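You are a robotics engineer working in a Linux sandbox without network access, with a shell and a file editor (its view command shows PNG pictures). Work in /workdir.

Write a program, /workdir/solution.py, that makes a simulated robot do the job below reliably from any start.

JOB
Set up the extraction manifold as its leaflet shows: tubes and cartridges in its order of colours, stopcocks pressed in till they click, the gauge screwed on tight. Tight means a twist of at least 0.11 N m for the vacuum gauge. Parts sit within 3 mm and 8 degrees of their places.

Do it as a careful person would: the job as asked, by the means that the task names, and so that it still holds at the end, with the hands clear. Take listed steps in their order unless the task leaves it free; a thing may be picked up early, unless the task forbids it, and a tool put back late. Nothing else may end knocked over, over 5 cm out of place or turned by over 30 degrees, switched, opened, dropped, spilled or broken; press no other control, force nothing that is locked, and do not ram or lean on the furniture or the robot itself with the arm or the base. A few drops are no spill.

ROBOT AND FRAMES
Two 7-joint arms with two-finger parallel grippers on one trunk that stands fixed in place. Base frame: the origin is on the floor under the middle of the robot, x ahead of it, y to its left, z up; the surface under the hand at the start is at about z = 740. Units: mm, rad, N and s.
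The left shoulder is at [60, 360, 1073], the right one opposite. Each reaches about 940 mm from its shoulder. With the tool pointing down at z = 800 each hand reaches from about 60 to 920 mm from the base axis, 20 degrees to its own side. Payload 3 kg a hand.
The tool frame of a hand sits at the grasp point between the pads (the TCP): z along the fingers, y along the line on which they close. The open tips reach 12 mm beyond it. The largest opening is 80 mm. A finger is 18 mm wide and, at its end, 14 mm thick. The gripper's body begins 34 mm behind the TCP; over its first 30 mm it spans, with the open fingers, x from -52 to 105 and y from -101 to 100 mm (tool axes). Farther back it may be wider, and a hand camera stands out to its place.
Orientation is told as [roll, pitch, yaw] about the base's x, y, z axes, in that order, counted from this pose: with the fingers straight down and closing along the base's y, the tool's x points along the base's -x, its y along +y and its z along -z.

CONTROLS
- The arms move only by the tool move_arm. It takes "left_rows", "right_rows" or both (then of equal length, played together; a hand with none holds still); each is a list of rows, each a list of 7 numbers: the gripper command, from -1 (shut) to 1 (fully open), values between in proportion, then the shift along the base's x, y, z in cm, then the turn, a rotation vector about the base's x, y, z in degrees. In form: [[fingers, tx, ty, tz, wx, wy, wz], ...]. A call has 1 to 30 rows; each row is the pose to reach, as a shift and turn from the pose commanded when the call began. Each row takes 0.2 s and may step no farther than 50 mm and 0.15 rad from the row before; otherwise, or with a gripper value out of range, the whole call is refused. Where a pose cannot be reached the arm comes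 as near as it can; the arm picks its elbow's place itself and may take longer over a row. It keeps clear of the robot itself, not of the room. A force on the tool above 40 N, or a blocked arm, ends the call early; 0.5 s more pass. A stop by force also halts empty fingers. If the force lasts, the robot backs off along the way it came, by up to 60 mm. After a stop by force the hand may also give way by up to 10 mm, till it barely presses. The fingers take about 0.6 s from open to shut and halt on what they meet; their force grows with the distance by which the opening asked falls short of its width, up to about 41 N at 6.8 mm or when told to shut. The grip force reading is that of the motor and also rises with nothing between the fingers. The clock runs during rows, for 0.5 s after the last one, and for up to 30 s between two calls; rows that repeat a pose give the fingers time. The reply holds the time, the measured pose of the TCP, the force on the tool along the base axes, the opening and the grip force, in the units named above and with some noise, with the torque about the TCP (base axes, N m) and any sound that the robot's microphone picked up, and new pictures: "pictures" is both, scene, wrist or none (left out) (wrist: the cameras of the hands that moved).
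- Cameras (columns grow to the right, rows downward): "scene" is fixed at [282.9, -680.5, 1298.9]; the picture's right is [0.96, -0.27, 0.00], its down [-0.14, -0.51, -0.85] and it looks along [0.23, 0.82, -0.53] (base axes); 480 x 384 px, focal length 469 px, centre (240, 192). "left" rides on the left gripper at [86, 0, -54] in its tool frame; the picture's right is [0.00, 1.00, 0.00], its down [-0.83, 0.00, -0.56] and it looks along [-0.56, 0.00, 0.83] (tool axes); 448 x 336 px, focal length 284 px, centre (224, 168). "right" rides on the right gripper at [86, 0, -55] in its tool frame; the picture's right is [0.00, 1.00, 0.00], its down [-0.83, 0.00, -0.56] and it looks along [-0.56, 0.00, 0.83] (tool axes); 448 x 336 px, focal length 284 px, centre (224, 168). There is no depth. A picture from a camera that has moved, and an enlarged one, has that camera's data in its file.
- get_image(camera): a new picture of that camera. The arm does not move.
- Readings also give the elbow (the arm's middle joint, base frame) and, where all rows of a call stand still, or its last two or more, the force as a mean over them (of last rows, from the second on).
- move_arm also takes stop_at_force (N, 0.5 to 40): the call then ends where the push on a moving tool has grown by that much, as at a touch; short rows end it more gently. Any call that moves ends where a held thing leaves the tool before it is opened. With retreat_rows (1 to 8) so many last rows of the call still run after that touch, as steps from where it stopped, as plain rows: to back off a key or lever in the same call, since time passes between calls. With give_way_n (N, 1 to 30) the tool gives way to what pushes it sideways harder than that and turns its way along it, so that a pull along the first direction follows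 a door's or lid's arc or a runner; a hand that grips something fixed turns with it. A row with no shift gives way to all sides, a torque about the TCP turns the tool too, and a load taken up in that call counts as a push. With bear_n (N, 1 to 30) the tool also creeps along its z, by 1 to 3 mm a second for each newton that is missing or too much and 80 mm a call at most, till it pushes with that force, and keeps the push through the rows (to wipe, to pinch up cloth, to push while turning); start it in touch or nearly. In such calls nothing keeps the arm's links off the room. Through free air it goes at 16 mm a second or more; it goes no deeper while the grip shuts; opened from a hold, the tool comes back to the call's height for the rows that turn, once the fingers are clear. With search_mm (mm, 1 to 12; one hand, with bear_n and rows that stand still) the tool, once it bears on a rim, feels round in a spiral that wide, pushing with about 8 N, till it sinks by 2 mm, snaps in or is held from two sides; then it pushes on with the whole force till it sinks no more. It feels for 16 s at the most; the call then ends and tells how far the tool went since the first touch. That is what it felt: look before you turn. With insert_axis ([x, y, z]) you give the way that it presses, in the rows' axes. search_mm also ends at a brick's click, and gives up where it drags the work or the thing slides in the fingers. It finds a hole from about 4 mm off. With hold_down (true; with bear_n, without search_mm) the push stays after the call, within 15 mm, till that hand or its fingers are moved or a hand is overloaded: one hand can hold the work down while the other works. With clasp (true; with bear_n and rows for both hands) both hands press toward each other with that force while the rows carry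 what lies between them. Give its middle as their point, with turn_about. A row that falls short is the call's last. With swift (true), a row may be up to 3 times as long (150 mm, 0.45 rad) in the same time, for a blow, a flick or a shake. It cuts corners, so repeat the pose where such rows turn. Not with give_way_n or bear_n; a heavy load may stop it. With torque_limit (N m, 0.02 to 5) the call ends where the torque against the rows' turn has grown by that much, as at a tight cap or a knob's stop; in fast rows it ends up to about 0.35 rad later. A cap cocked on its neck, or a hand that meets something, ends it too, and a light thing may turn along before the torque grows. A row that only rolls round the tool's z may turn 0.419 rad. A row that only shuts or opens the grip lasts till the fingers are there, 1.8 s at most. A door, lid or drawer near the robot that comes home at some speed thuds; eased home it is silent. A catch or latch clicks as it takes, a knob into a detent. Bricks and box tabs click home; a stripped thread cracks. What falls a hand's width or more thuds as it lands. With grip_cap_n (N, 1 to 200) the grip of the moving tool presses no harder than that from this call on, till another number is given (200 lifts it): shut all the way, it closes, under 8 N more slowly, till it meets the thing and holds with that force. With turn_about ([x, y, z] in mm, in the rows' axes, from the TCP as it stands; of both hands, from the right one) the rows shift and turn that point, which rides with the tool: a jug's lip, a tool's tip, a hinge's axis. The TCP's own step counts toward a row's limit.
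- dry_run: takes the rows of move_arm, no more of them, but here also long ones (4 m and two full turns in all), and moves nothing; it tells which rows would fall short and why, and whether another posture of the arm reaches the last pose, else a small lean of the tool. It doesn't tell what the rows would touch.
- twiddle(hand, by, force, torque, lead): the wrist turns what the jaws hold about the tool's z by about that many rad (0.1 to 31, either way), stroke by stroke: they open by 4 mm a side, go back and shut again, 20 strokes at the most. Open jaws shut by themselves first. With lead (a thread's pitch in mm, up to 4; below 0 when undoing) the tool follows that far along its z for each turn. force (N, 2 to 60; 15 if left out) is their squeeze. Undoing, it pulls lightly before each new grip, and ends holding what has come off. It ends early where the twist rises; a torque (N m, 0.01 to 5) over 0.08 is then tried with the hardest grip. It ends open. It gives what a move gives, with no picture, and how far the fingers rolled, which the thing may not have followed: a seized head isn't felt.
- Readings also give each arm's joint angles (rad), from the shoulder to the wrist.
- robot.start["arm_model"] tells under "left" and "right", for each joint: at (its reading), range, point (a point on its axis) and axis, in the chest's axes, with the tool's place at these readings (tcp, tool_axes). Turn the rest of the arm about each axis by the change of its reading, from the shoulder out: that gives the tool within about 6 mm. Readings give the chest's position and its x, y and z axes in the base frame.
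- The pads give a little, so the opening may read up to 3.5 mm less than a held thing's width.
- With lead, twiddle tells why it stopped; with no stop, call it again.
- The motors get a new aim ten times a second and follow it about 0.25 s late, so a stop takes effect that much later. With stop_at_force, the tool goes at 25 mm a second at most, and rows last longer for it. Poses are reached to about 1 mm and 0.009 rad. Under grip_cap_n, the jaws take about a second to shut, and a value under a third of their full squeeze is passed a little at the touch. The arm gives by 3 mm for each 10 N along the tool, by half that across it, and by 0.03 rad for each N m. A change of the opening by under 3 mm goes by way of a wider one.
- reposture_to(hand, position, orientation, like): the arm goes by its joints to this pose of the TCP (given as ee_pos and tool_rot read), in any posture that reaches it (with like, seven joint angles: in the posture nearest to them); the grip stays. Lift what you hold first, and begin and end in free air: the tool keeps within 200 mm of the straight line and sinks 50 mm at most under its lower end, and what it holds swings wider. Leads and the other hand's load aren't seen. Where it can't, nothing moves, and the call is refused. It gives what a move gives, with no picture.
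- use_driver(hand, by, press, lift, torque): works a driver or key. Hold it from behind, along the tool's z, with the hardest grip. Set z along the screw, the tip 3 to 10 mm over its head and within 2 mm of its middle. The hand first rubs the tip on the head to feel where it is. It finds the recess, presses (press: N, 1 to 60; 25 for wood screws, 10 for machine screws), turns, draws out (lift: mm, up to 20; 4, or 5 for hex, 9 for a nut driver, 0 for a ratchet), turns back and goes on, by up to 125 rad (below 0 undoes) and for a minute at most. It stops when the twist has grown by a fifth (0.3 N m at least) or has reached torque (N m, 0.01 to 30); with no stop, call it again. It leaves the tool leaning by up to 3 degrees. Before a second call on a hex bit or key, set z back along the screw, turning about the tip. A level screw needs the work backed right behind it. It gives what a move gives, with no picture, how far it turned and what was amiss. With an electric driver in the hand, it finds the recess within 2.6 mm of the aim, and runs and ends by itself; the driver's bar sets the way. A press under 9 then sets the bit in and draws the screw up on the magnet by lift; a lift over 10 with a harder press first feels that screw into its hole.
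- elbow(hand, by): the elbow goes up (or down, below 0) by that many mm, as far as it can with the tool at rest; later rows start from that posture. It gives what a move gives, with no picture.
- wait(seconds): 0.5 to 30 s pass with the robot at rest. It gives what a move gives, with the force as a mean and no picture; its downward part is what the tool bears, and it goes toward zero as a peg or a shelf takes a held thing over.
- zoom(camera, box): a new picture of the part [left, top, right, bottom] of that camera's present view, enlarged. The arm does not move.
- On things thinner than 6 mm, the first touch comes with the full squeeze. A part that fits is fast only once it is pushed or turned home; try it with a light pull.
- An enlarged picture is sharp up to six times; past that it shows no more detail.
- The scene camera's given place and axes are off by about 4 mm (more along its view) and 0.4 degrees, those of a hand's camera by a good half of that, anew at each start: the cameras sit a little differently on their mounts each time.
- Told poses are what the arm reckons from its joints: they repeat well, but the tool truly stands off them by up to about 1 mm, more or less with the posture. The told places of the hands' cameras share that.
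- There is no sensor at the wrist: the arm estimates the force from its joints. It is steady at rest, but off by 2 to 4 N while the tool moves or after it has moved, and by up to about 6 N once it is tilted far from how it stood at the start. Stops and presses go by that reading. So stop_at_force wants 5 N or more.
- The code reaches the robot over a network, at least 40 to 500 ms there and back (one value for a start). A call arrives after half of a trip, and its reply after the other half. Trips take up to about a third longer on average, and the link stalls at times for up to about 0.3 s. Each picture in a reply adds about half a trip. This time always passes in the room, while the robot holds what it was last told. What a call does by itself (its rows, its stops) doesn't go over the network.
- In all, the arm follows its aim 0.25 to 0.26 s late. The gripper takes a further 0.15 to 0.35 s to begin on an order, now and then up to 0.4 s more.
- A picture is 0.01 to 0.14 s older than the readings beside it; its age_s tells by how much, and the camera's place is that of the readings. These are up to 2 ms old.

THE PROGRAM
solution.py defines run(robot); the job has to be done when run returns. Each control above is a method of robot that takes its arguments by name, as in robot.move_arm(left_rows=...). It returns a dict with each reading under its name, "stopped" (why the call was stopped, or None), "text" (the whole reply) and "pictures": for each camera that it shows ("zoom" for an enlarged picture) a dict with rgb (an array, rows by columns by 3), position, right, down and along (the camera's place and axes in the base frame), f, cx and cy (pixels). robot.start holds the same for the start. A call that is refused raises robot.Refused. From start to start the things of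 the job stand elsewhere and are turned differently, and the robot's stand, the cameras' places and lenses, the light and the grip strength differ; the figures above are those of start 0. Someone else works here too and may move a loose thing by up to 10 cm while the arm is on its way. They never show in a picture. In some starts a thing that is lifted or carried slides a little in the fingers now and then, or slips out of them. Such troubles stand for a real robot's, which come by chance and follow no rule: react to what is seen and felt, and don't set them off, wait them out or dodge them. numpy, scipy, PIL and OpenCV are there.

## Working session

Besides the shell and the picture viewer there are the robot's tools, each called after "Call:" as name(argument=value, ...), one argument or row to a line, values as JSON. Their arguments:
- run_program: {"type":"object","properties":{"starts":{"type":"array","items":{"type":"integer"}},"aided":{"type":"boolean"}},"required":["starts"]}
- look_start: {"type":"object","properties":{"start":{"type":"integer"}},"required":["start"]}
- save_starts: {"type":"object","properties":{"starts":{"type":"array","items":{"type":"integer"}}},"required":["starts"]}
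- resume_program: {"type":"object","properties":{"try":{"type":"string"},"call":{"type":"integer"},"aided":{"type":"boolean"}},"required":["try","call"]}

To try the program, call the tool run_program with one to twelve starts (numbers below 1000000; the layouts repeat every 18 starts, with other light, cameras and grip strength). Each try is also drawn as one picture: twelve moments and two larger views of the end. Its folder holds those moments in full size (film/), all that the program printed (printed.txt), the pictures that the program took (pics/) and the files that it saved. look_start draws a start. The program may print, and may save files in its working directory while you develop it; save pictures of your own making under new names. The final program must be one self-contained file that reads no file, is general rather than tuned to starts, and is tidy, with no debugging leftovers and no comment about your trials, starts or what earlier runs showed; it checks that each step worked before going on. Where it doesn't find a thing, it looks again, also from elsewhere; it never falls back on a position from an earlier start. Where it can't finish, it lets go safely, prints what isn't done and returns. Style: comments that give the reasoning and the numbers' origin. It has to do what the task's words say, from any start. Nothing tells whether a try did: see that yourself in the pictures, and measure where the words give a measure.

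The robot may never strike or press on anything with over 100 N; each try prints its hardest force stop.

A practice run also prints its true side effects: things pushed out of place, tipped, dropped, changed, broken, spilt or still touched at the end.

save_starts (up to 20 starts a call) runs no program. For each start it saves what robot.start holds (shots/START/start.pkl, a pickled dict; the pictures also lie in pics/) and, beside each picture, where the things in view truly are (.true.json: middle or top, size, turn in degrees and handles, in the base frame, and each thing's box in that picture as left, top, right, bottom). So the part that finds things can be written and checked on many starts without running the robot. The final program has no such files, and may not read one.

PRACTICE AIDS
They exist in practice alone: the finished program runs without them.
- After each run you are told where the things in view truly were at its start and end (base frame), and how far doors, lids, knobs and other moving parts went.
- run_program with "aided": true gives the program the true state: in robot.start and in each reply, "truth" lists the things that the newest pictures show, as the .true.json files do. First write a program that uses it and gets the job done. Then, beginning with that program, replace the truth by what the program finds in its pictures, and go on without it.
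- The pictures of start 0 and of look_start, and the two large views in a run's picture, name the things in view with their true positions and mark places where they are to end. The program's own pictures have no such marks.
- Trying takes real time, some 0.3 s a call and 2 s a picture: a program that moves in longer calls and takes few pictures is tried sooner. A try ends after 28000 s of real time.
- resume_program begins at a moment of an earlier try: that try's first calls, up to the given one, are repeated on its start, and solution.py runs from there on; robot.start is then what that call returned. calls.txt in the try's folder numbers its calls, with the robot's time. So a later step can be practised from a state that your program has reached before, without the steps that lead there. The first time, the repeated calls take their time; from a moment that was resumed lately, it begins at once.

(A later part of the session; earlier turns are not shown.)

```bash
cd /workdir && cat src/e_bench.py src/f_mover.py
```

```text
# --------------------------------------------------------------------------------------------------
# What stands on the bench, and how a hand gets to it
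# --------------------------------------------------------------------------------------------------

# For the parts that may lie on their side: the barrel's radius, the stretch of it that the pads may
# hold, and where along it they should be for the part to be stood up.
BARRELS = {'stopcock': (7.0, (0, 25), (18, 23)), 'cartridge': (7.8, (0, 64), (42, 52)),
           'tube': (8.0, (0, 100), (78, 92))}


class Thing:
    def __init__(self, kind, shape, colour=None):
        self.kind, self.shape, self.colour = kind, shape, colour
        self.name = f'{colour} {kind}' if colour else kind
        self.T = None                   # its pose, as long as that is known
        self.last = None                # where it was when it was lost
        self.placed = False
        self.slender = kind in BARRELS
        self.bulk = TANK_BULK if shape is TANK else shape.solids
        self.skin = np.concatenate([solid.skin(2.5 if self.slender else 8) for solid in self.bulk])
        # The point on its axis about which it is looked for and turned: the middle of its coloured stretch.
        self.core = Z * {'stopcock': 12.5, 'cartridge': 39, 'tube': 75}.get(kind, 0)

    @property
    def upright(self):
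        return angle(self.T[:3, 2], Z) < 25

    @property
    def middle(self):
        return carry(self.T, self.core)

    def points(self, margin=0.0):
        """Points that enclose it with a margin."""
        return np.concatenate([carry(self.T, self.skin) + margin * way for way in (X, Y, Z, -X, -Y, -Z)])

    def solids(self):
        return [] if self.T is None else [solid.at(self.T) for solid in self.bulk]

    def lose(self):
        if self.T is not None:
            self.T, self.last, self.placed = None, self.middle, False


class Room:
    """The obstacles and the floors under them as they stand at one moment."""

    def __init__(self, solids, floors):
        self.solids, self.floors, self.reliefs = solids, floors, {}

    def relief(self, margin, over_floor=None):
        over_floor = margin if over_floor is None else over_floor
        if (margin, over_floor) not in self.reliefs:
            solids = [solid.grown(margin) for solid in self.solids] + [solid.grown(over_floor) for solid in self.floors]
            self.reliefs[margin, over_floor] = Relief(solids, TABLE + over_floor)
        return self.reliefs[margin, over_floor]


class Bench:
    def __init__(self):
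        self.tray, self.leaflet = Thing('tray', TRAY), Thing('leaflet', LEAFLET)
        self.tank, self.carrier = Thing('tank', TANK), Thing('carrier', CARRIER)
        self.lid, self.gauge = Thing('lid', LID), Thing('gauge', GAUGE)
        self.tubes = [Thing('tube', TUBES[colour], colour) for colour in COLOURS]
        self.stopcocks = [Thing('stopcock', STOPCOCK) for _ in PLACES]
        self.cartridges = [Thing('cartridge', CARTRIDGES[colour], colour) for colour in COLOURS]
        self.parts = [self.carrier, *self.tubes, self.lid, *self.stopcocks, *self.cartridges, self.gauge]
        self.order = None               # the leaflet's colours, from left to right
        self.home = None                # the pose in which the tank belongs

    def room(self, but=(), finished=False):
        """The room without some things; if `finished`, with the whole manifold standing at its home."""
        things = [thing for thing in (self.leaflet, self.tank, *self.parts) if thing not in but]
        solids = self.tray.solids()[5:] + [solid for thing in things for solid in thing.solids()]
        return Room(solids + [solid.at(self.home) for solid in MANIFOLD_BULK if finished], self.tray.solids()[:5])

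    def scattered(self):
        """The small parts that are known to lie about."""
        return [part for part in self.parts if part.T is not None and not part.placed
                and (part is self.gauge or part.slender and not part.upright)]

    def ground(self, points):
        """The height of what a part would lie on at these points: table, tray, rim or the closed lid."""
        heights = np.full(np.shape(points)[:-1], TABLE)
        for solid in self.tray.solids()[:5] + self.lid.solids()[:self.lid.placed]:
            enter, leave = solid.span(points * (X + Y), Z)
            heights = np.where(enter < leave, np.maximum(heights, leave), heights)
        return heights

    def level(self, points):
        """Whether the ground is equally high under all of the points, or under each row of them."""
        return np.ptp(self.ground(points), axis=-1) < 1

    def resting(self, part, T):
        """The pose of a lying part once it has sunk and tipped until its middle is as low as the ground allows."""
        rods = [solid for solid in part.bulk if solid.round]
        stations = np.concatenate([solid.T[2, 3] + solid.half[2] * np.linspace(-1, 1, 12) for solid in rods])
        balance = (stations.min() + stations.max()) / 2
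        middle, way = carry(T, balance * Z), unit(T[:3, 2] * (X + Y))
        ground = self.ground(middle + np.outer(stations - balance, way))
        ground[ground > self.ground(middle) + 10] = TABLE           # beside the lid, not on it
        slopes = np.radians(np.arange(-40, 40.1, 0.4))
        least = ground + np.repeat([solid.half[0] for solid in rods], 12)
        heights = (least - np.outer(slopes, stations - balance)).max(1)
        k = (heights + 0.01 * np.abs(slopes)).argmin()
        R = about(np.cross(way, Z), np.degrees(slopes[k] - np.arcsin(T[2, 2]))) @ T[:3, :3]
        return pose(np.r_[middle[:2], heights[k]] - balance * R[:, 2], R)

    def lying_poses(self, part, point):
        """The ways in which a slender part may lie at this point.

        A stopcock rolls till its handle touches, 16 degrees under the level, on either side.
        """
        for yaw, roll in itertools.product(range(0, 360, 10), (74, -74) if part.kind == 'stopcock' else (0,)):
            R = about(Z, yaw) @ about(Y, 90) @ about(Z, roll)
            yield self.resting(part, pose(point - R @ part.core, R))


class Grasps:
    """Ways to take a thing: tool poses, the thing's pose in the tool once the pads have squared it up,
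    the widths that the fingers must pass and that they shut on, and a cost for each way."""

    def __init__(self, tools, grips, widths, shut, costs):
        self.tools, self.grips, self.widths, self.shut, self.costs = (
            tools, grips, *np.broadcast_arrays(widths, shut, costs))

    def __len__(self):
        return len(self.tools)

    def __getitem__(self, which):
        return Grasps(self.tools[which], self.grips[which], self.widths[which], self.shut[which], self.costs[which])


def poses(places, turns):
    T = np.tile(np.eye(4), (len(turns), 1, 1))
    T[:, :3, 3], T[:, :3, :3] = places, turns
    return T


def turned(order, *degrees):
    return Rotation.from_euler(order, np.column_stack(degrees), degrees=True).as_matrix()


def spun(T, step):
    """The pose, turned about its own z in these steps."""
    return T @ poses(0, turned('Z', np.arange(0, 360, step)))


def top_grasps(thing, point, width, yaws, leans=(0,)):
    """Grasps from above at a point of the thing. At yaw 0 the fingers close along its y."""
    yaw, lean = np.transpose(list(itertools.product(yaws, leans)))
    local = poses(point, turned('ZY', yaw, lean) @ DOWN)
    return Grasps(thing.T @ local, np.linalg.inv(local), width, width, np.abs(lean) / 10)


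PAD = box((-9.5, 9.5), (-99, 99), (-6, 12.7))           # all that lies between the pads, with 0.5 mm to spare
FINGER = box((-9.5, 9.5), (-99, 99), (-34, 12.7))


def side_grasps(thing, to_stand, seed):
    """Random grasps on a lying part: fit to stand it up with, or else just to shift it with.

    A grasp is skewed about the upright, rolled about the part, and leans toward the part's top. In
    a skewed one the part swings square to the pads as they shut, unless they meet its two ends.
    """
    radius, stretch, stations = BARRELS[thing.kind]
    random, count = np.random.default_rng(seed), 1200 if to_stand else 8000

    def draw(low, high, plain=0.0):
        return random.uniform(low, high, count) * (random.random(count) >= plain)

    if to_stand:        # with the camera over the tip, so that it shows the tip going in
        skew, lean, station = draw(-16, 16, 0.6), draw(-4, 48), draw(*stations)
        aside = flip = np.zeros(count)
    else:               # a tenth each are square to the part and along it
        skew, lean, station = draw(-110, 110, 0.1).clip(-90, 90), draw(-48, 48, 0.2), draw(*stretch)
        aside, flip = draw(-6, 6, 0.5), 180 * random.integers(2, size=count)
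    roll, depth = draw(-18, 18, 0.5), 5.5 - draw(0, 3, 0.6)
    axis = thing.T[:3, 2]
    across = unit(np.cross(Z, axis))
    lying = np.column_stack([axis, across, np.cross(axis, across)])
    # The pad is 18 by 17.7 mm with its middle 3.35 mm past the TCP. Its lowest corner goes `depth` under the axis.
    height = 9 * np.abs(np.sin(np.radians(lean))) + 8.85 * np.cos(np.radians(lean)) - depth

    def tools(skews, asides):
        rolled = lying @ turned('ZX', skews, roll)
        turns = rolled @ turned('YZ', lean, flip) @ DOWN
        middle = station[:, None] * axis + asides[:, None] * rolled[..., 0] + height[:, None] * rolled[..., 2]
        return poses(thing.T[:3, 3] + middle - 3.35 * turns[..., 2], turns)

    taken, grips = tools(skew, aside), np.linalg.inv(tools(0 * skew, 0 * aside)) @ thing.T
    # The fingers are centred on all that they must pass on their way down.
    skin = riding(np.linalg.inv(taken) @ thing.T, thing.skin)
    enter, leave = FINGER.span(skin, -taken[:, None, 2, :3] * (1, 0, 1))
    low, high = (sign * np.where((enter < leave) & (leave > 0), sign * skin[..., 1], 0).max(1) for sign in (-1, 1))
    taken[:, :3, 3] += taken[:, :3, 1] * (low + high)[:, None] / 2
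    ticks = np.arange(stretch[0] + 0.5, stretch[1])[:, None] * Z
    held = np.min([(PAD.distance(riding(T, ticks)) < -0.5).sum(1)       # mm of the barrel between the pads
                   for T in (grips, np.linalg.inv(taken) @ thing.T)], 0)
    costs = np.abs(roll) / 10 + (5.5 - depth) / 2 + np.abs(aside) / 6 + np.maximum(13 - held, 0) / 3
    if to_stand:
        squared = riding(grips, thing.skin)
        plain = ~((PAD.distance(squared) < 0) & (np.abs(squared[..., 1]) > radius + 0.3)).any(1)
        costs += np.abs(skew) / 6 + np.abs(lean - 40) / 20          # the more it leans, the less the hand tilts later
        return Grasps(taken, grips, high - low, 2 * radius, costs)[plain & (held >= 7)]
    costs += np.abs(skew) / 25 + np.abs(lean) / 40 + np.abs(station - np.mean(stretch)) / 15
    return Grasps(taken, grips, high - low, 2 * radius, costs)[held >= 7]


def fingers_free(relief, tools, gaps):
    free, gaps = np.zeros(len(tools), bool), np.ceil(gaps)
    for gap in np.unique(gaps):
        free[gaps == gap] = relief.rise(tools[gaps == gap], finger_skin(gap)) < 0
    return free


SLACKS = (5.0, 3.0, 1.5)        # mm to spare on either side of a finger; the arm misses a pose by 1 mm


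def roomy(room, grasps):
    """Those grasps for which the hand has room, with the opening that the room allows as their width."""
    grasps = grasps[room.relief(SLACKS[-1], 0.8).rise(grasps.tools, finger_skin(16)[::7]) < 0]
    grasps = grasps[room.relief(4).rise(grasps.tools, HAND) < 0]
    slacks = np.zeros(len(grasps))
    for slack in SLACKS:
        left = np.flatnonzero((slacks == 0) & (grasps.widths + 2 * slack <= 80))
        for share in (1, 0.66, 0.33, 0):            # all along the fingers' way as they shut
            gaps = share * (grasps.widths[left] + 2 * slack) + (1 - share) * grasps.shut[left]
            left = left[fingers_free(room.relief(slack, 0.8), grasps.tools[left], gaps)]
        slacks[left] = slack
    grasps, slacks = grasps[slacks > 0], slacks[slacks > 0]
    grasps = Grasps(grasps.tools, grasps.grips, grasps.widths + 2 * slacks, grasps.shut, grasps.costs + 7.5 / slacks)
    return grasps[np.argsort(grasps.costs)]


def strain(arm, tools, room):
    """A cost for each tool pose: none where the arm is at ease and on its own side, infinite where it
    cannot take the pose, or not 40 mm above it, or not with its forearm clear."""
    if not len(tools):
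        return np.zeros(0)
    joints, margin = arm.solve(tools)
    margin = np.minimum(margin, arm.solve(pose(40 * Z) @ tools, joints)[1])
    forearm = arm.forearm(joints)
    free = (room.relief(0).under(forearm) < forearm[..., 2] - 15).all(1)
    crossing = np.maximum(-arm.side * tools[:, 1, 3], 0) / 300
    # With the sixth joint near zero the fifth and the last one line up, and must spin for small moves.
    twist = 3 * np.maximum(np.abs(joints[:, 4]) - 1.6, 0) + 4 * np.maximum(0.7 - joints[:, 5], 0)
    usable = free & (margin > 0.06) & (np.abs(joints[:, 4]) < 2.2)
    return np.where(usable, 10 * np.maximum(0.4 - margin, 0) + crossing + twist, np.inf)


def route(arm, goal, relief, points):
    """Tool poses that lead up, across and down to the goal, no higher than the relief demands.

    The tool turns as it would if the joints went straight to their goal, so that none runs into
    its end. Returns None if the arm cannot follow.
    """
    end = arm.solve([goal])[0][0]
    way = goal[:3, 3] - arm.tool[:3, 3]
    count = 4 * int(max(np.linalg.norm(way) / 44, np.abs(end - arm.joints)[[0, 4, 5, 6]].sum() / 0.2) + 1)
    shares = np.linspace(0, 1, count + 1)[:, None]
    joints = arm.joints + shares * (end - arm.joints)
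    path = poses(arm.tool[:3, 3] + shares * way, arm.kinematics(joints)[0][:, :3, :3])
    if arm.off(pose(arm.tool[:3, 3], goal[:3, :3])) < 60:
        turn = rotvec(goal[:3, :3] @ arm.tool[:3, :3].T)
        path[:, :3, :3] = Rotation.from_rotvec(shares * turn).as_matrix() @ arm.tool[:3, :3]
    path[0], path[-1] = arm.tool, goal
    rise = relief.rise(path, points)
    needed = maximum_filter1d(np.where(rise > 0, path[:, 2, 3] + rise, 0), 9)        # every fourth pose is a row
    heights = np.maximum(path[:, 2, 3], needed)
    path[:, 2, 3] = np.minimum(np.maximum.accumulate(heights), np.maximum.accumulate(heights[::-1])[::-1])
    return [*path[::4], goal] if (arm.solve(path[4::4], joints[4::4])[1] > 0.01).all() else None


# --------------------------------------------------------------------------------------------------
# Getting about: one arm works at a time, and the other one waits at its own side
# --------------------------------------------------------------------------------------------------

HIGH = 1130.0           # a tool at this height is clear of everything; the leaflet reaches to 1005


class Mover:
    def __init__(self, robot, bench):
        self.bench, self.arms, self.parked = bench, (Arm(robot, 'left'), Arm(robot, 'right')), set()

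    def glide(self, arm, goal, opening=None):
        """Takes the tool to a pose, from above and with 12 mm to spare on the way. Returns whether it got there."""
        points = [HAND, finger_skin(arm.gap), finger_skin(opening or arm.gap)]
        points = np.concatenate(points + ([carry(arm.grip, arm.load.skin)] if arm.load else []))
        path = route(arm, goal, self.bench.room([arm.load]).relief(12), points)
        if path and arm.move(*path, opening=opening):
            raise Trouble(f'the {arm.name} hand was stopped on its way: {arm.reply["stopped"]}')
        return arm.off(goal) < 8

    def retire(self, arm):
        """Takes the tool to its waiting place; if the joints are wound up for that, then by a swing in free air."""
        waiting = pose((330, 560 * arm.side, HIGH), DOWN)
        if not self.glide(arm, waiting):
            arm.move(pose((*arm.tool[:2, 3], max(arm.tool[2, 3], HIGH)), arm.tool[:3, :3]))
            arm.swing(waiting, arm.solve([waiting])[0][0])

    def go(self, arm, goal, opening=None):
        if not self.glide(arm, goal, opening):
            self.retire(arm)
            if not self.glide(arm, goal, opening):
                raise Trouble(f'the {arm.name} hand cannot get where it should')

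    def park(self, arm):
        if arm not in self.parked:
            self.retire(arm)
            self.parked.add(arm)

    def travel(self, arm, goal, opening=None):
        for other in self.arms:
            if other is not arm:
                self.park(other)
        self.parked.discard(arm)
        self.go(arm, goal, opening)

    def handiest(self, tools, room):
        """The arm that takes one of these tool poses most easily, and that pose."""
        costs = np.array([strain(arm, tools, room) + [arm.off(tool) / 200 for tool in tools] for arm in self.arms])
        if not np.isfinite(costs).any():
            raise Trouble('no hand can get there')
        which, k = np.unravel_index(costs.argmin(), costs.shape)
        return self.arms[which], tools[k]

    def vantage(self, point, distance, way=-Z):
        """Takes a camera to look at a point along that way, or leaning forward from it. Returns its arm."""
        room, points = self.bench.room(), np.concatenate([HAND, finger_skin(80)])
        for lean in (0, 0.25, 0.5):
            along = unit(way + lean * X)
            tools = spun(pose(point - distance * along, axes(along, Y)), 30) @ inverse(MOUNT)
            try:
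                arm, tool = self.handiest(tools[room.relief(20).rise(tools, points) < 0], room)
            except Trouble:
                continue
            self.travel(arm, tool)
            return arm
        raise Trouble('no hand can get there to look')
```

```bash
cd /workdir && cat src/g_eyes.py src/h_hands.py
```

```text
# --------------------------------------------------------------------------------------------------
# Finding things and measuring them
# --------------------------------------------------------------------------------------------------

# How far a guess may be off, along and about x, y and z: on known level ground, and on any other.
LEVEL, UNEVEN = (5, 5, 0.3, 0.1, 0.1, 3), (5, 5, 3, 1.5, 1.5, 3)
SEEN = 0.25             # a thing that is there has steps under 0.3 to 0.9 of its edges, bare ground under 0.1
# The yaws at which a larger thing is looked for, and a score between those of true and of false finds.
SEARCHES = {'tank': (range(-30, 31, 5), 0.35), 'lid': (range(0, 180, 5), 0.55),
            'carrier': (range(0, 180, 5), 0.45), 'gauge': ((0,), 0.75)}
# Places to look down on, in the tray's frame. The first two see nearly all of the bench; the others
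# see what the tank and the racks hide from those, and the edges.
LOOKOUTS = [(-60, -300, 0), (60, 40, 0), (110, -230, 0), (-170, -90, 0), (-130, 200, 0), (-60, -500, 0), (0, -150, 0)]


def around(points, reach):
    """The corners of level squares round the points."""
    corners = reach * np.array(list(itertools.product((-1, 1), (-1, 1), (0,))))
    return (np.reshape(points, (-1, 1, 3)) + corners).reshape(-1, 3)


class Eyes:
    def __init__(self, bench, mover):
        self.bench, self.mover = bench, mover

    def survey(self):
        """Finds the tray, the tank, the leaflet with its colours, and as many of the parts as can be seen."""
        bench = self.bench
        for ahead in (520, 640, 420):
            if self.overview(ahead):
                break
        else:
            raise Trouble('the tray with the tank is not to be seen')
        bench.home = bench.tank.T
        self.read_leaflet()
        self.sort_tubes()
        self.look_for(bench.parts)

    def overview(self, ahead):
        """Both cameras look straight down from half a metre over the table, side by side."""
        bench, arms, pictures = self.bench, self.mover.arms, []
        for arm in arms:
            self.mover.go(arm, pose((ahead, 40 + 240 * arm.side, 1260), axes(-Z, Y)) @ inverse(MOUNT), 80)
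            pictures.append(arm.picture())
            arm.calibrate([arm.lens, pictures[-1]])
        views = [arm.view(picture) for arm, picture in zip(arms, pictures)]
        guesses = [pose((ahead + 80, 80, TABLE + TRAY_DEPTH), about(Z, yaw)) for yaw in range(-30, 31, 3)]
        score, guess = search(TRAY, guesses, views, (250, 300), 7)[0]
        if score < 0.3:
            return False
        bench.tray.T = fit(TRAY, guess, views, 10, LEVEL)[0]
        for thing in (bench.lid, bench.carrier, bench.gauge):
            self.spot(thing, views, carry(bench.tray.T, (-40, 0, 0)), (300, 450))
        # The cartridge block and the lid are white, which tells each camera's colour cast.
        whites = carry(bench.tray.T, [(-35 + x, -261 + y, 30) for x in (-12, 0, 12) for y in (-42, 0, 42)])
        if bench.lid.T is not None:
            whites = np.r_[whites, carry(bench.lid.T, [(x, y, LID_TOP) for x in (-30, 30) for y in (-80, -50, 50, 80)])]
        for arm, view in zip(arms, views):
            if view.shows(whites).any():
                arm.white = np.median(sample(view.rgb, view.pixels(whites[view.shows(whites)])), 0)
        bench.tank.T = bench.tray.T
        return self.measure(bench.tank, [arm.view(picture) for arm, picture in zip(arms, pictures)])

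    def read_leaflet(self):
        bench = self.bench
        for aside in (0, -90, 90):
            # It leans behind the tray, and is looked at nearly square on.
            arm = self.mover.vantage(carry(bench.tray.T, (215, aside, 105)), 460, unit((0.75, 0, -0.65)))
            view = arm.look()
            guesses = [bench.tray.T @ pose((190, 0, -TRAY_DEPTH), about(Z, yaw)) for yaw in range(-20, 21, 2)]
            score, guess = search(LEAFLET, guesses, [view], (110, 300), 5)[0]
            if score < 0.3:
                continue
            bench.leaflet.T = fit(LEAFLET, guess, [view], 8, LEVEL)[0]
            drawn, paper = [carry(bench.leaflet.T, tube) for tube in DRAWN_TUBES], carry(bench.leaflet.T, BARE_PAPER)
            view = arm.look(around([*drawn[0], *drawn[-1], *paper], 30))
            bench.order = colour_order([view.at(tube) - np.median(view.at(paper), 0) for tube in drawn])
            if bench.order:
                return
        raise Trouble("the leaflet's colours cannot be read")

    def sort_tubes(self):
        """Tells the tubes in their rack apart by their labels, seen from above and in front."""
        bench = self.bench
        feet = carry(bench.tray.T, RACK_PLACES)
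        for back in (120, 220, 170):
            view = self.mover.vantage(feet.mean(0) - back * X, 400).look()
            labels = [foot + 8 * unit((view.eye - foot) * (1, 1, 0)) + np.arange(60, 92, 4)[:, None] * Z for foot in feet]
            order = colour_order([view.at(label) for label in labels])
            if order:
                for tube in bench.tubes:
                    tube.T = pose(feet[order.index(tube.colour)], bench.tray.T[:3, :3])
                return
        raise Trouble('the four tubes are not in their rack')

    def look_for(self, things):
        """Looks round until the place of each is known: first where one was last, then everywhere."""
        points = [thing.last for thing in things if thing.T is None and thing.last is not None]
        for point in (*points, *carry(self.bench.tray.T, LOOKOUTS)):
            if any(thing.T is None for thing in things):
                for glimpse in self.scan(point, 400):
                    if any(thing.T is None for thing in things) and self.vacant(glimpse):
                        self.scan(glimpse, 280)

    def find(self, *things):
        self.look_for(things)
        for thing in things:
            if thing.T is None:
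                raise Trouble(f'the {thing.name} is nowhere to be seen')

    def vacant(self, point):
        return all(solid.distance(point) > 6 for part in self.bench.parts for solid in part.solids())

    def scan(self, place, distance):
        """Looks down on a place for every part that is not known. Returns where some show only in part."""
        bench, glimpses = self.bench, []
        arm = self.mover.vantage(np.r_[place[:2], bench.ground(place)], distance)
        view = arm.look()
        for thing in (bench.tank, bench.lid, bench.carrier, bench.gauge):
            if thing.T is None and not thing.placed:
                self.spot(thing, [view], view.point(view.centre, TABLE + TRAY_DEPTH), 250)
        # Stopcocks come last: by then the ends of the cartridges, which are beige too, are accounted for.
        for alike in (*([part] for part in bench.cartridges + bench.tubes), bench.stopcocks):
            missing = [part for part in alike if part.T is None and not part.placed]
            reach = 55 if alike[0].colour else 30
            for point in self.suspects(missing[0], view) if missing else ():
                if not view.shows(around(point, reach / 2)).all():
                    glimpses.append(point)
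                elif missing and self.vacant(point) and self.locate(missing[0], arm.look(around(point, reach)), point):
                    missing.pop(0)
        return glimpses

    def spot(self, thing, views, middle, span):
        """Searches wide pictures for one of the larger things."""
        yaws, least = SEARCHES[thing.kind]
        guesses = [pose(middle, self.bench.tray.T[:3, :3] @ about(Z, yaw)) for yaw in yaws]
        score, guess = search(thing.shape, guesses, views, span, 5)[0]
        if score > least:
            guess[2, 3] = self.bench.ground(guess[:3, 3])
            thing.T = guess
            if not self.measure(thing, views):
                thing.T = None

    def suspects(self, part, view):
        """The places in a wide picture that have the part's colour and, roughly, its outline."""
        bench = self.bench
        for floor in (TABLE + 4, bench.ground(bench.lid.middle)) if bench.lid.placed else (TABLE + 4,):
            points = spots(view, part.colour or part.kind, floor + 8, bench.room([part]).solids)
            within = np.abs(carry(inverse(bench.tray.T), points) - (-30, -50, 0)) < (330, 560, np.inf)
            for point in points[within.all(1) & (np.abs(bench.ground(points) - floor) < 8)][:12]:
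                if search(part.shape, bench.lying_poses(part, point), [view], 16, 2.7)[0][0] > 0.2:
                    yield point

    def settle(self, part, guess, view):
        """The best fit of a lying part from a rough guess, and its share. On the tray's rim it may lie tipped."""
        bench, screens, fits = self.bench, self.bench.room([part]).solids, []
        # It goes along the line of sight to the height at which it would rest there.
        found = carry(guess, part.core)
        middle = view.point(view.pixels(found), carry(bench.resting(part, guess), part.core)[2])
        guess = bench.resting(part, shifted(guess, middle - found))
        level, basis = bench.level(around(carry(guess, part.skin), 4)), axes(Z, guess[:3, 2])
        spread = (4, 4, 0.5, 5, 1, 6) if level else (4, 4, 1.5, 20, 5, 6)
        for tip in (0,) if level else (0, -8, 8, -16, 16):
            T = nudged(guess, np.r_[0, 0, 0, tip * basis[:, 1]], middle)
            for reach in (6, 3):
                T, share = fit(part.shape, T, [view], reach, spread, basis, screens, part.core)
            fits.append((T, share - abs(tip) / 1000))
        return max(fits, key=lambda hit: hit[1])

    def locate(self, part, view, point):
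        """Fits a lying part near this point, whichever way it lies. Returns whether it is there.

        Its middle looks the same from both ends, so the best find is set against itself turned round.
        """
        guess = search(part.shape, self.bench.lying_poses(part, point), [view], 18, 2)[0][1]
        first = self.settle(part, guess, view)
        second = self.settle(part, first[0] @ pose(2 * part.core, about(X, 180)), view)
        T, share = max(first, second, key=lambda hit: hit[1])
        if share > SEEN + 0.05:
            part.T = T
        return share > SEEN + 0.05

    def measure(self, thing, views):
        """Fits a thing anew, within some 8 mm of where it was. Returns whether it is there."""
        bench = self.bench
        if not thing.upright:
            return self.locate(thing, views[0], thing.middle)
        turns = {'stopcock': range(-12, 13, 6), 'tank': range(-6, 7, 3), 'lid': range(-6, 7, 3),
                 'carrier': range(-6, 7, 3)}.get(thing.kind, (0,))
        guesses = [thing.T @ pose(R=about(Z, turn)) for turn in turns]
        sunk = thing.placed and thing.kind in ('carrier', 'tube')           # those show through the glass
        # Its height is known, unless it reaches onto the tray's rim or has yet to be shown to sit right down.
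        level = thing.kind != 'cartridge' and (thing.placed or bench.level(thing.points(3)))
        T, share = fit(thing.shape, search(thing.shape, guesses, views, 8, 2)[0][1], views, 4, LEVEL if level else UNEVEN,
                       screens=bench.room([thing, bench.tank] if sunk else [thing]).solids)
        if share > SEEN:
            thing.T = T
        return share > SEEN

    def confirm(self, thing, arm):
        """Measures a thing from where this arm is. Returns whether it is there."""
        return self.measure(thing, [arm.look(thing.points(12 if thing.upright else 22))])

    def inspect(self, thing, arm=None):
        """Measures a thing from where this arm is, and failing that, from above and then from in front."""
        if arm and self.confirm(thing, arm):
            return
        for way in (unit((0.8, 0, -0.6)), -Z) if thing.slender and thing.upright else (-Z, unit((0.4, 0, -0.9))):
            if self.confirm(thing, self.mover.vantage(thing.middle, 200 if thing.slender else 320, way)):
                return
        thing.lose()
        raise Trouble(f'the {thing.name} is not where it should be')

    def measure_grip(self, arm, socket=None):
        """Fits the held thing in the hand, where it lies square between the pads but may have slid.

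        The stopcock that it is to go into is fitted in the same picture, so that the errors of arm
        and camera drop out of the way from one to the other.
        """
        thing, fits = arm.load, []
        view = arm.look(np.concatenate([part.points(6) for part in (thing, socket) if part]))
        basis = axes(thing.T[:3, 2], np.cross(arm.tool[:3, 1], thing.T[:3, 2]))
        for reach, slide, swing in ((2, 1.5, 3), (7, 4, 8)):
            spread = (slide, 0.4, slide, 0.7, swing, 15 if thing.kind == 'stopcock' else 0.7)
            fits.append(fit(thing.shape, thing.T, [view], reach, spread, basis, (), carry(inverse(arm.grip), 3.35 * Z), 4))
        # The far-reaching fit may be drawn to edges behind the thing, so it counts only if it is clearly better.
        T, share = fits[fits[1][1] > fits[0][1] + 0.06]
        if share > SEEN:
            thing.T, arm.grip = T, inverse(arm.tool) @ T
        if socket:          # the picture tells least about how far away it is
            T, share = fit(socket.shape, socket.T, [view], 3, (0.8, 2, 1, 0.1, 0.1, 3), axes(Z, view.camera[:3, 2]),
                           self.bench.room([socket, self.bench.lid]).solids, rounds=4)
            socket.T = T if share > SEEN else socket.T


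# --------------------------------------------------------------------------------------------------
# Single acts: picking a thing up, putting it into its place, laying it elsewhere
# --------------------------------------------------------------------------------------------------

# Where a thing is tried until it goes in, in mm ahead and aside of its aim as the camera sees it. The
# narrowest sockets take a tip that is 1.5 mm off, so tries that lie 2.1 mm apart leave nothing out.
PROBES = [0 * X, 0 * X] + [2.1 * about(Z, turn) @ X for turn in (0, 180, 60, 240, 120, 300)] + [
    3.7 * about(Z, turn) @ X for turn in (0, 180, 30, 210, 150, 330, 90, 270)]


class Seat:
    """The poses in which a thing may be put, and the stopcock that they are on, if any. `entry` tells how
    far over them the thing can first meet a rim, and `end` to where it is lowered: under them, if it is to bear."""

    def __init__(self, poses_, entry, end=-3.0, force=8.0, socket=None):
        self.poses, self.entry, self.end, self.force = np.reshape(poses_, (-1, 4, 4)), entry, end, force
        self.socket = socket
        self.sunk = entry > 100         # in the tank, which the relief takes for solid


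class Plan:
    def __init__(self, cost=np.inf, arm=None, grasp=None, place=None):
        self.cost, self.arm, self.grasp, self.place = cost, arm, grasp, place


def way_out(thing, grip):
    """How the opened hand leaves a thing before it rises, in the tool frame.

    A cartridge's flange is wider than the opened pads, so they first back off it sideways.
    """
    axis = grip[:3, 2]
    return -26 * unit(Z - axis * axis[2]) * (thing.kind == 'cartridge')


class Hands:
    def __init__(self, bench, mover, eyes):
        self.bench, self.mover, self.eyes = bench, mover, eyes
        self.seed = 0                   # of the random grasps; a new one after each trouble

    def plan(self, thing, grasps, seat=None, arm=None, room=None):
        """The best arm, grasp and pose on the seat. If an arm is given, it is over the thing already."""
        room, best = room or self.bench.room([thing]), Plan()
        grasps = roomy(room, grasps)[:80]
        for hand in [arm] if arm else self.mover.arms:
            costs = grasps.costs + strain(hand, grasps.tools, room)
            if arm:
                costs += [arm.off(pose(arm.tool[:3, 3], tool[:3, :3])) / 30 for tool in grasps.tools]
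            for k in np.argsort(costs)[:30]:
                if costs[k] > best.cost - 0.2 or costs[k] == np.inf:
                    break
                extra, place = self.best_place(hand, thing, grasps[k:k + 1], seat, room) if seat else (0, None)
                if costs[k] + extra < best.cost:
                    best = Plan(costs[k] + extra, hand, grasps[k:k + 1], place)
        return best

    def best_place(self, arm, thing, grasp, seat, room):
        """The cost of the easiest of the seat's poses for a thing so held, and that pose."""
        grip, tips = grasp.grips[0], finger_skin(grasp.shut[0] + 6)
        tools, out = seat.poses @ inverse(grip), way_out(thing, grip)
        free = room.relief(4).rise(tools, np.r_[HAND, HAND + out]) < 0
        if not seat.sunk:
            free &= room.relief(1.5).rise(tools, np.r_[tips, tips + out / 2, tips + out]) < 0
        if not free.any():
            return np.inf, None
        costs = strain(arm, tools[free], room)
        if out.any():
            costs = np.maximum(costs, strain(arm, tools[free] @ pose(out), room))
        if not seat.sunk:
            costs += 2 * (room.relief(5).rise(tools[free], np.r_[tips, tips + out]) > 0)
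        return costs.min(), seat.poses[free][costs.argmin()]

    def pick(self, thing, offer, seat=None, squeeze=200):
        """Picks a thing up by one of the grasps that `offer` gives. Returns the arm and the pose on the seat."""
        plan = self.plan(thing, offer(), seat)
        if not plan.arm:
            raise Trouble(f'no hand has room to take the {thing.name}')
        arm = plan.arm
        self.mover.travel(arm, shifted(plan.grasp.tools[0], (60 if thing.slender else 90) * Z), plan.grasp.widths[0])
        # Someone may have moved it while the hand was on its way.
        self.eyes.inspect(thing, arm)
        plan = self.plan(thing, offer(), seat, arm)
        if not plan.arm:
            raise Trouble(f'the {arm.name} hand has no room to take the {thing.name}')
        tool = plan.grasp.tools[0]
        self.mover.travel(arm, shifted(tool, 40 * Z), plan.grasp.widths[0])
        if arm.move(shifted(tool, 24 * Z), step=9) or arm.move(tool, step=4, stop_at_force=9):
            arm.move(shifted(arm.tool, 45 * Z), step=15)
            self.eyes.inspect(thing)
            raise Trouble(f'the fingers met something on their way down to the {thing.name}')
        arm.move(tool, opening=0, hold=3, grip_cap_n=squeeze)
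        if arm.gap < plan.grasp.shut[0] - 5:            # the pads give by up to 3.5 mm
            arm.move(arm.tool, shifted(arm.tool, 45 * Z), step=15, opening=plan.grasp.shut[0] + 4)
            self.eyes.inspect(thing)
            raise Trouble(f'the fingers missed the {thing.name}')
        arm.load, arm.source = thing, arm.tool
        if arm.gap < plan.grasp.shut[0] + 3:            # the pads have squared and centred it
            arm.grip = shifted(plan.grasp.grips[0], carry(inverse(arm.tool), tool[:3, 3]) * (1, 0, 1))
        else:
            arm.grip = inverse(arm.tool) @ thing.T
        if arm.move(shifted(arm.tool, (25 if thing.kind == 'tank' else 45) * Z), step=12):
            raise Trouble(f'the {thing.name} did not come up')
        return arm, plan.place

    def lower(self, arm, place, force, step):
        """Lowers the held thing toward a pose until it bears with that force."""
        return arm.move(place @ inverse(arm.grip), step=step, stop_at_force=force)

    def insert(self, arm, place, seat):
        """Brings the held thing to its pose on the seat, feeling about for the way in where it meets a rim."""
        thing, height = arm.load, seat.entry + 3
        self.eyes.measure_grip(arm)
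        self.mover.travel(arm, shifted(place, (seat.entry + 12) * Z) @ inverse(arm.grip))
        facing = axes(Z, (arm.tool @ arm.mount)[:3, 2])
        for aside in PROBES:
            self.eyes.measure_grip(arm, seat.socket)        # it may slide on the way, or from being pressed on a rim
            if seat.socket:
                place = pose(carry(seat.socket.T, 25 * Z), place[:3, :3])
            aim = shifted(place, facing @ aside)
            arm.move(shifted(aim, height * Z) @ inverse(arm.grip), step=8, hold=1)
            self.lower(arm, shifted(aim, seat.end * Z), seat.force, 3.5 if seat.sunk else 1.5)
            short = (thing.T - place)[2, 3]
            if short < min((seat.entry + max(seat.end, 0)) / 2, 12):        # more than half way in
                return
            height = max(short, min(seat.entry, short + 5)) + 4
            arm.move(shifted(arm.tool, (height - short) * Z))
        raise Trouble(f'the {thing.name} does not go in')

    def let_go(self, arm, rise=60, back_off=False):
        """Opens by 3 mm a side and leaves the thing where it is."""
        thing, arm.load = arm.load, None
        arm.move(arm.tool, opening=max(arm.gap, thing.slender * 15) + 7, hold=2)
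        away = arm.tool @ pose(way_out(thing, arm.grip) * back_off)
        arm.move(away, shifted(away, 20 * Z), step=10)
        arm.move(shifted(away, rise * Z))

    def put(self, arm, place, seat, rise=60):
        """Inserts the held thing, lets go of it, and looks whether it has stayed."""
        thing = arm.load
        self.insert(arm, place, seat)
        self.let_go(arm, rise, True)
        self.check(thing, place, arm)

    def check(self, thing, place, arm=None):
        """Looks whether a thing is at its place. One that stands in a narrow socket can be nowhere near it but there."""
        thing.T, thing.placed = place, True
        for looker in (arm, None):
            self.eyes.inspect(thing, looker)
            if thing.kind in ('stopcock', 'cartridge') or np.linalg.norm((thing.T - place)[:3, 3]) < 3.5:
                return
        thing.placed = False
        raise Trouble(f'the {thing.name} is off its place')

    def set_down(self, arm, place, force=8):
        self.mover.travel(arm, shifted(place, 16 * Z) @ inverse(arm.grip))
        self.lower(arm, place, force, 3)
        self.let_go(arm)

    def press(self, top):
        """Presses down on a point with the ends of the fingers, at 12 N."""
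        arm, tool = self.mover.handiest(spun(pose(top + 16 * Z, DOWN), 30), self.bench.room())
        self.mover.travel(arm, shifted(tool, 10 * Z), 4)
        arm.move(shifted(tool, -14 * Z), step=2, stop_at_force=12)
        arm.move(shifted(tool, 30 * Z), step=15)

    def handling(self, part, to_stand=False):
        """The grasps on a loose part as it lies or stands now."""
        if part.kind == 'gauge':
            return top_grasps(part, 33 * Z, 40, range(0, 360, 15), (0, -15, 15, -30, 30))
        if not part.upright:
            return side_grasps(part, to_stand, self.seed)
        if part.kind == 'tube':
            return top_grasps(part, 99 * Z, 16, (90, 270), (0, -8, 8, -15, 15))
        return top_grasps(part, 24 * Z, 14, (90, 270), (0, -8, 8))          # a stopcock, clear of its handle

    def clear_spot(self, arm):
        """Where to lay the held part, and turned how, for a hand to take it with ease, now and at the end."""
        bench, part = self.bench, arm.load
        room = bench.room([part], finished=True)
        # The tray, less its margins, and the table for 180 mm on either side of it.
        grid = np.stack(np.meshgrid(np.arange(-160, 81, 20), np.arange(-540, 521, 20), [0]), -1).reshape(-1, 3)
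        places = carry(bench.tray.T, grid)
        places[:, 2] = bench.ground(places)
        # Half a cartridge is 40 mm: so much and more is kept from the rim and from all other things.
        places = places[bench.level(places[:, None] + 50 * spun(pose(), 30)[:, :3, 0])
                        & (Relief([solid.grown(60) for solid in room.solids], 0).under(places) == 0)]
        lowest = min(part.points()[:, 2].min(), carry(arm.tool, finger_skin(arm.gap))[:, 2].min())
        later = self.handling(part, True)
        later = inverse(later.grips[later.costs.argmin()])
        places = places[np.argsort(np.linalg.norm(places - part.middle, axis=1))]
        for lot in np.split(places, range(60, len(places), 60)):            # the nearest first
            drops = np.reshape([nudged(part.T, np.r_[(place - part.middle)[:2], place[2] + 1 - lowest, 0, 0, yaw], part.middle)
                                for place in lot for yaw in range(0, 360, 30)], (-1, 4, 4))
            for tool in (inverse(arm.grip), later):
                drops = drops[room.relief(15, 2).rise(drops @ tool, HAND) < 0]
            costs = (strain(arm, drops @ inverse(arm.grip), room)
                     + np.min([strain(hand, drops @ later, room) for hand in self.mover.arms], 0)
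                     + np.linalg.norm(drops[:, :3, 3] - part.middle, axis=1) / 150)
            if (costs < 6).any():
                return drops[costs.argmin()]
        raise Trouble(f'there is no clear spot for the {part.name}')

    def shift(self, part):
        """Lays a part down elsewhere, and finds how it lies there."""
        arm, _ = self.pick(part, lambda: self.handling(part))
        self.set_down(arm, self.clear_spot(arm))
        point = part.middle
        if part.slender:            # it has rolled or swung as the pads let go
            arm = self.mover.vantage(point, 220)
            if not self.eyes.locate(part, arm.look(around(point, 60)), point):
                part.lose()
                raise Trouble(f'the {part.name} did not stay where it was laid')

    def recover(self):
        """After a trouble: what a hand holds goes back to where it was taken, and the hands come up."""
        self.seed += 1
        for arm in self.mover.arms:
            if arm not in self.mover.parked:
                try:
                    arm.move(shifted(arm.tool, 40 * Z), step=15)
                    if arm.load:
                        self.set_down(arm, shifted(arm.source, Z) @ arm.grip)
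                except Trouble as trouble:
                    print(f'Then {trouble}.')
```

```bash
cd /workdir && cat src/i_job.py
```

```text
# --------------------------------------------------------------------------------------------------
# The job, in the leaflet's order
# --------------------------------------------------------------------------------------------------

TRIES = 5               # of each step
# Costs of plans. A plain grasp with room to spare costs 2; one with only 1.5 mm beside the fingers, 5 more.
EASY, SHIFTING = 6.0, 4.0


class Job:
    def __init__(self, robot):
        self.robot, self.bench = robot, Bench()
        self.mover = Mover(robot, self.bench)
        self.eyes = Eyes(self.bench, self.mover)
        self.hands = Hands(self.bench, self.mover, self.eyes)
        self.tight = False

    def attempt(self, step, *arguments):
        for _ in range(TRIES):
            try:
                return step(*arguments)
            except Exception as trouble:            # a refused call or a failed fit is a trouble like any other
                print(f'Trouble: {trouble}.')
                self.hands.recover()
        raise Trouble(f'it went wrong {TRIES} times over')

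    def do(self):
        """Goes through the leaflet's steps, and once more through those that the last look finds undone."""
        bench = self.bench
        self.eyes.survey()
        self.attempt(self.sink_carrier)
        for colour, y in zip(bench.order, PLACES):
            self.attempt(self.stand_tube, next(tube for tube in bench.tubes if tube.colour == colour), y)
        self.clear_round_tank()
        self.attempt(self.close_lid)
        # The inner ports come first, while the hand can still get at them past the outer ones.
        inner_first = sorted(zip(bench.order, PLACES), key=lambda pair: abs(pair[1]))
        for _ in range(2):
            for colour, y in inner_first:
                if not self.stopcock_at(y):
                    self.attempt(self.press_stopcock, y)
            for colour, y in inner_first:
                cartridge = next(part for part in bench.cartridges if part.colour == colour)
                if not cartridge.placed:
                    self.attempt(self.plug_cartridge, cartridge, y)
            self.attempt(self.click_again)
            if not bench.gauge.placed:
                self.attempt(self.set_gauge)
                self.attempt(self.tighten_gauge)
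            self.review()
            if not self.undone():
                break

    def sink_carrier(self):
        """It is held by its 14 mm post, and stands 11 mm up in the tank."""
        carrier, tank = self.bench.carrier, self.bench.tank
        self.eyes.find(carrier)
        self.eyes.inspect(tank)
        seat = Seat(spun(tank.T @ pose(11 * Z), 180), TANK_TOP - 11)
        arm, place = self.hands.pick(carrier, lambda: top_grasps(carrier, 108 * Z, 14, (90, 270), (0, -8, 8)), seat)
        self.hands.put(arm, place, seat, 110)

    def stand_tube(self, tube, y):
        """Only when they close across the tank do the fingers pass its rim. They let go 3 mm short."""
        carrier, hands = self.bench.carrier, self.hands
        y *= np.sign(carrier.T[:3, 1] @ self.bench.tank.T[:3, 1])
        seat = Seat(spun(carrier.T @ pose((0, y, 3.6)), 180), TANK_TOP - 14.6, 3)
        self.eyes.find(tube)
        if not tube.upright:
            self.rack_tube(tube, BLOCK_PLACES)
        if hands.plan(tube, hands.handling(tube), seat).cost > EASY:
            self.rack_tube(tube, BLOCK_PLACES[:1])
        hands.put(*hands.pick(tube, lambda: hands.handling(tube), seat, 20), seat)

    def rack_tube(self, tube, holes):
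        """Stands a tube in the empty block: one that has fallen, or one that the other hand must take over."""
        tray = self.bench.tray.T
        seat = Seat([spun(tray @ pose(hole), 15) for hole in holes], 30, force=10)
        self.hands.put(*self.fetch([tube], seat), seat)
        tube.T, tube.placed = pose(tube.T[:3, 3], tray[:3, :3]), False

    def shift_cost(self, part, room=None):
        return self.hands.plan(part, self.hands.handling(part), room=room).cost

    def access(self, part, room):
        """The cost of getting at a lying part in this room, at once or by shifting it first."""
        direct = self.hands.plan(part, self.hands.handling(part, True), room=room).cost
        return direct if direct < EASY else min(direct, self.shift_cost(part, room) + SHIFTING)

    def clear_round_tank(self):
        """Shifts the parts that could not be got at once the manifold is built up.

        The hand is too bulky to reach down right beside the tank. For parts that lie there the tank
        is set aside for a while, which is possible only as long as its wall can be gripped.
        """
        bench = self.bench
        self.eyes.look_for(bench.parts)
        contents, loose = [bench.tank, bench.carrier, *bench.tubes], [bench.lid, *bench.scattered()]
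        later, now, bare = bench.room(loose, True), bench.room(loose), bench.room(loose + contents)
        hemmed, trapped = [], False
        for part in bench.scattered():
            cost = self.access(part, later)
            if cost > EASY + SHIFTING and cost > self.access(part, bare) + 2:
                hemmed.append(part)
                trapped |= self.shift_cost(part, now) > max(EASY, self.shift_cost(part, bare) + 2)
        within = {part: inverse(bench.tank.T) @ part.T for part in contents[1:]}
        if trapped:
            self.attempt(self.move_tank, within, [part.middle for part in hemmed])
        try:
            for part in hemmed:
                self.attempt(self.free, part)
        finally:
            if trapped:
                self.attempt(self.move_tank, within, [])

    def move_tank(self, within, away_from):
        """Carries the tank by its front wall: well away from these points or, with none, back home.

        `within` gives the poses, in the tank, of the parts that ride along.
        """
        bench, tank = self.bench, self.bench.tank
        self.eyes.find(tank)
        for part in within:
            part.T = None
        grid = (range(-140, 61, 10), range(-100, 231, 10)) if away_from else (range(-25, 26, 5),) * 2
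        places = np.array([bench.home @ pose((x, y, 0)) for x, y in itertools.product(*grid)])
        costs = np.linalg.norm(places[:, :3, 3] - bench.home[:3, 3], axis=1) / 10
        for point in away_from:         # the hand is at ease 130 mm from the tank
            seen = riding(np.linalg.inv(places), np.array([point + 60 * Z]))[:, 0]
            costs += np.maximum(130 - np.min([solid.distance(seen) for solid in TANK_BULK], 0), 0)
        free = bench.room([tank]).relief(12, -1).rise(places, tank.skin) < 0
        if not free.any():
            raise Trouble('there is no room for the tank')
        seat = Seat(places[free][costs[free].argsort()[:10]], TANK_TOP)
        arm, place = self.hands.pick(tank, lambda: top_grasps(tank, (-40.5, 0, 118), 8, (90, 270), (0, -8, 8)), seat)
        # Its 18 N make it hang 4 degrees askew in the pads, which the hand makes up for.
        arm.grip = inverse(arm.tool) @ nudged(tank.T, np.r_[0, 0, 0, 4 * tank.T[:3, 1]], arm.tool[:3, 3])
        # Under that weight the arm also sags by 5 mm, and so much further must it go to be rid of it.
        self.hands.set_down(arm, shifted(place, -6 * Z), 30)
        tank.T = place
        self.eyes.inspect(tank)
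        for part, T in within.items():
            part.T = tank.T @ T

    def free(self, part):
        """Shifts a part to a clear spot, and before it those of its neighbours that are in the way."""
        bench = self.bench
        self.eyes.find(part)
        for _ in range(3):
            near = [other for other in bench.scattered() if other is not part and np.linalg.norm(other.middle - part.middle) < 130]
            cost = self.shift_cost(part)
            if cost < EASY or not near or cost < self.shift_cost(part, bench.room([part, *near])) + 2:
                break
            self.hands.shift(min(near, key=lambda other: self.shift_cost(other)
                                 + min(self.shift_cost(part, bench.room([part, other])), 20)
                                 + np.linalg.norm(other.middle - part.middle) / 50))
        self.hands.shift(part)

    def fetch(self, parts, seat):
        """Picks up the handiest of these lying parts so that it can be stood on the seat."""
        hands = self.hands
        costs = [hands.plan(part, hands.handling(part, True), seat).cost for part in parts]
        part = parts[int(np.argmin(costs))]
        if min(costs) > EASY + 2:
            shifts = [self.shift_cost(part) for part in parts]
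            if min(costs) == np.inf or min(costs) > min(shifts) + SHIFTING:
                part = parts[int(np.argmin(shifts))]
                self.free(part)
        return hands.pick(part, lambda: hands.handling(part, True), seat)

    def close_lid(self):
        lid, tank = self.bench.lid, self.bench.tank
        self.eyes.find(lid)
        seat = Seat(spun(tank.T @ pose((TANK_TOP - PLUG) * Z), 180), PLUG, force=10)
        arm, place = self.hands.pick(lid, lambda: top_grasps(lid, 35.5 * Z, 14, (0, 180), (0, -8, 8, -15, 15)), seat)
        self.hands.insert(arm, place, seat)
        self.hands.let_go(arm)
        self.hands.check(lid, place)

    def port(self, y):
        """Where a stopcock sits at this y of the tank, with its handle to the front as the leaflet shows."""
        lid, front = self.bench.lid.T, self.bench.tank.T[:3, 0]
        return lid @ pose(R=about(Z, 0 if lid[:3, 0] @ front > 0 else 180)) @ pose((0, y, LID_TOP), about(Z, 180))

    def stopcock_at(self, y):
        return next((part for part in self.bench.stopcocks
                     if part.placed and np.linalg.norm((part.T - self.port(y))[:3, 3]) < 10), None)

    def unclicked(self):
        """How many of the stopcocks in the lid have, by ear, not clicked in or come loose again."""
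        return sum(part.placed for part in self.bench.stopcocks) - sum(arm.clicks for arm in self.mover.arms)

    def press_stopcock(self, y):
        """Stands a stopcock loosely in an outer port, takes it anew from above, and presses it home.

        Once it has clicked it no longer turns, and the way it lay decides where its handle points in
        the first grasp. Let go 4 mm short, it drops into the port without a click.
        """
        bench, hands = self.bench, self.hands
        loose = [part for part in bench.stopcocks if not part.placed]
        self.eyes.look_for(loose)
        loose = [part for part in loose if part.T is not None]
        if not loose:
            raise Trouble('no loose stopcock is to be seen')
        stopcock = next((part for part in loose if part.upright), None)
        if not stopcock:
            outer = [self.port(end) for end in ((y,) if abs(y) == PLACES[0] else (PLACES[0], PLACES[-1]))]
            seat = Seat([spun(port, 15) for port in outer], 8.8, 4, 13)
            arm, place = self.fetch(loose, seat)
            stopcock = arm.load
            hands.insert(arm, place, seat)
            hands.let_go(arm)
            stopcock.T = shifted(place, Z)
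        seat = Seat(self.port(y), 8.8, force=13)
        arm, place = hands.pick(stopcock, lambda: hands.handling(stopcock), seat)
        clicks = arm.clicks
        hands.insert(arm, place, seat)
        if arm.clicks == clicks:
            hands.lower(arm, shifted(stopcock.T, -6 * Z), 20, 1.5)
        hands.let_go(arm)
        hands.check(stopcock, place, arm)
        if self.unclicked() > 0:
            hands.press(carry(stopcock.T, 25 * Z))

    def plug_cartridge(self, cartridge, y):
        """Its tip goes 10 mm into the stopcock, till its shoulder bears."""
        self.eyes.find(cartridge)
        stopcock = self.stopcock_at(y)
        seat = Seat(spun(stopcock.T @ pose(25 * Z), 15), 9.8, force=14, socket=stopcock)
        self.hands.put(*self.fetch([cartridge], seat), seat)

    def click_again(self):
        """A push from the side can pop a stopcock out of its catch; one on its cartridge clicks it back in."""
        for cartridge in self.bench.cartridges:
            if self.unclicked() > 0:
                self.hands.press(carry(cartridge.T, 66 * Z))

    def gauge_tool(self, yaw):
        """The tool over the gauge, its camera away from the tank, turned from there by this yaw."""
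        return self.bench.gauge.T @ pose(34 * Z) @ pose(R=self.bench.gauge.T[:3, :3].T @ self.bench.tank.T[:3, :3]
                                                        @ about(Z, 90 + yaw) @ DOWN)

    def set_gauge(self):
        """Its neck drops 6 mm over the valve's stud before the thread takes."""
        gauge = self.bench.gauge
        self.eyes.find(gauge)
        seat = Seat(spun(self.bench.tank.T @ pose((0, -143, 76)), 15), 6)
        arm, place = self.fetch([gauge], seat)
        self.hands.put(arm, place, seat)

    def tighten_gauge(self):
        """Turns it 40 degrees at a time, which is all that the hand can swing beside the tank.

        The thread is 4 turns long. The pads slip at 0.3 N m, so 0.2 leaves a margin on either side.
        """
        gauge, room = self.bench.gauge, self.bench.room([self.bench.gauge])
        ends = np.array([self.gauge_tool(20), self.gauge_tool(-20)])
        arm = min(self.mover.arms, key=lambda hand: strain(hand, ends, room).sum())
        self.mover.travel(arm, shifted(ends[0], 50 * Z), 50)
        if arm.move(ends[0], step=5, stop_at_force=10):
            raise Trouble('the fingers met something on their way down to the gauge')
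        stops = 0
        for stroke in range(60):
            arm.move(shifted(ends[0], -min(stroke / 9, 4) * Z), opening=48)
            arm.note(self.robot.twiddle(hand=arm.name, by=0.7, force=15, torque=0.2, lead=1))
            stops = stops + 1 if 'rose to the torque' in (arm.reply['stopped'] or '') else 0
            if stops == 2:          # a second stroke confirms that it was the gauge that resisted
                break
        arm.move(shifted(arm.tool, 60 * Z), step=15, opening=50)
        self.tight = stops == 2
        if not self.tight:
            raise Trouble('the gauge does not come tight')

    def review(self):
        """Looks at the manifold from the front, for parts that later work has knocked off or raised."""
        bench = self.bench
        arm = self.mover.vantage(carry(bench.tank.T, 180 * Z), 280, unit((0.85, 0, -0.5)))
        for part in (*bench.stopcocks, *bench.cartridges):
            try:
                self.eyes.inspect(part, arm)
            except Trouble as trouble:
                print(f'Trouble: {trouble}.')
        for part in bench.cartridges:
            if part.placed and part.T[2, 3] > self.port(0)[2, 3] + 25 + 2.5:
                self.hands.press(carry(part.T, 66 * Z))

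    def undone(self):
        return ([part.name for part in self.bench.parts if not part.placed]
                + ['clicking every stopcock in'] * (self.unclicked() > 0) + ['tightening the gauge'] * (not self.tight))

    def withdraw(self):
        for arm in self.mover.arms:
            try:
                if arm.load:
                    self.hands.let_go(arm)
                self.mover.park(arm)
            except (Trouble, self.robot.Refused) as trouble:
                print(f'Trouble: {trouble}.')


def run(robot):
    job = Job(robot)
    try:
        job.do()
    except Exception as trouble:
        print(f'Stopping: {trouble}.')
    job.withdraw()
    print(f'Not done: {", ".join(job.undone())}.' if job.undone() else 'The manifold is set up.')
```

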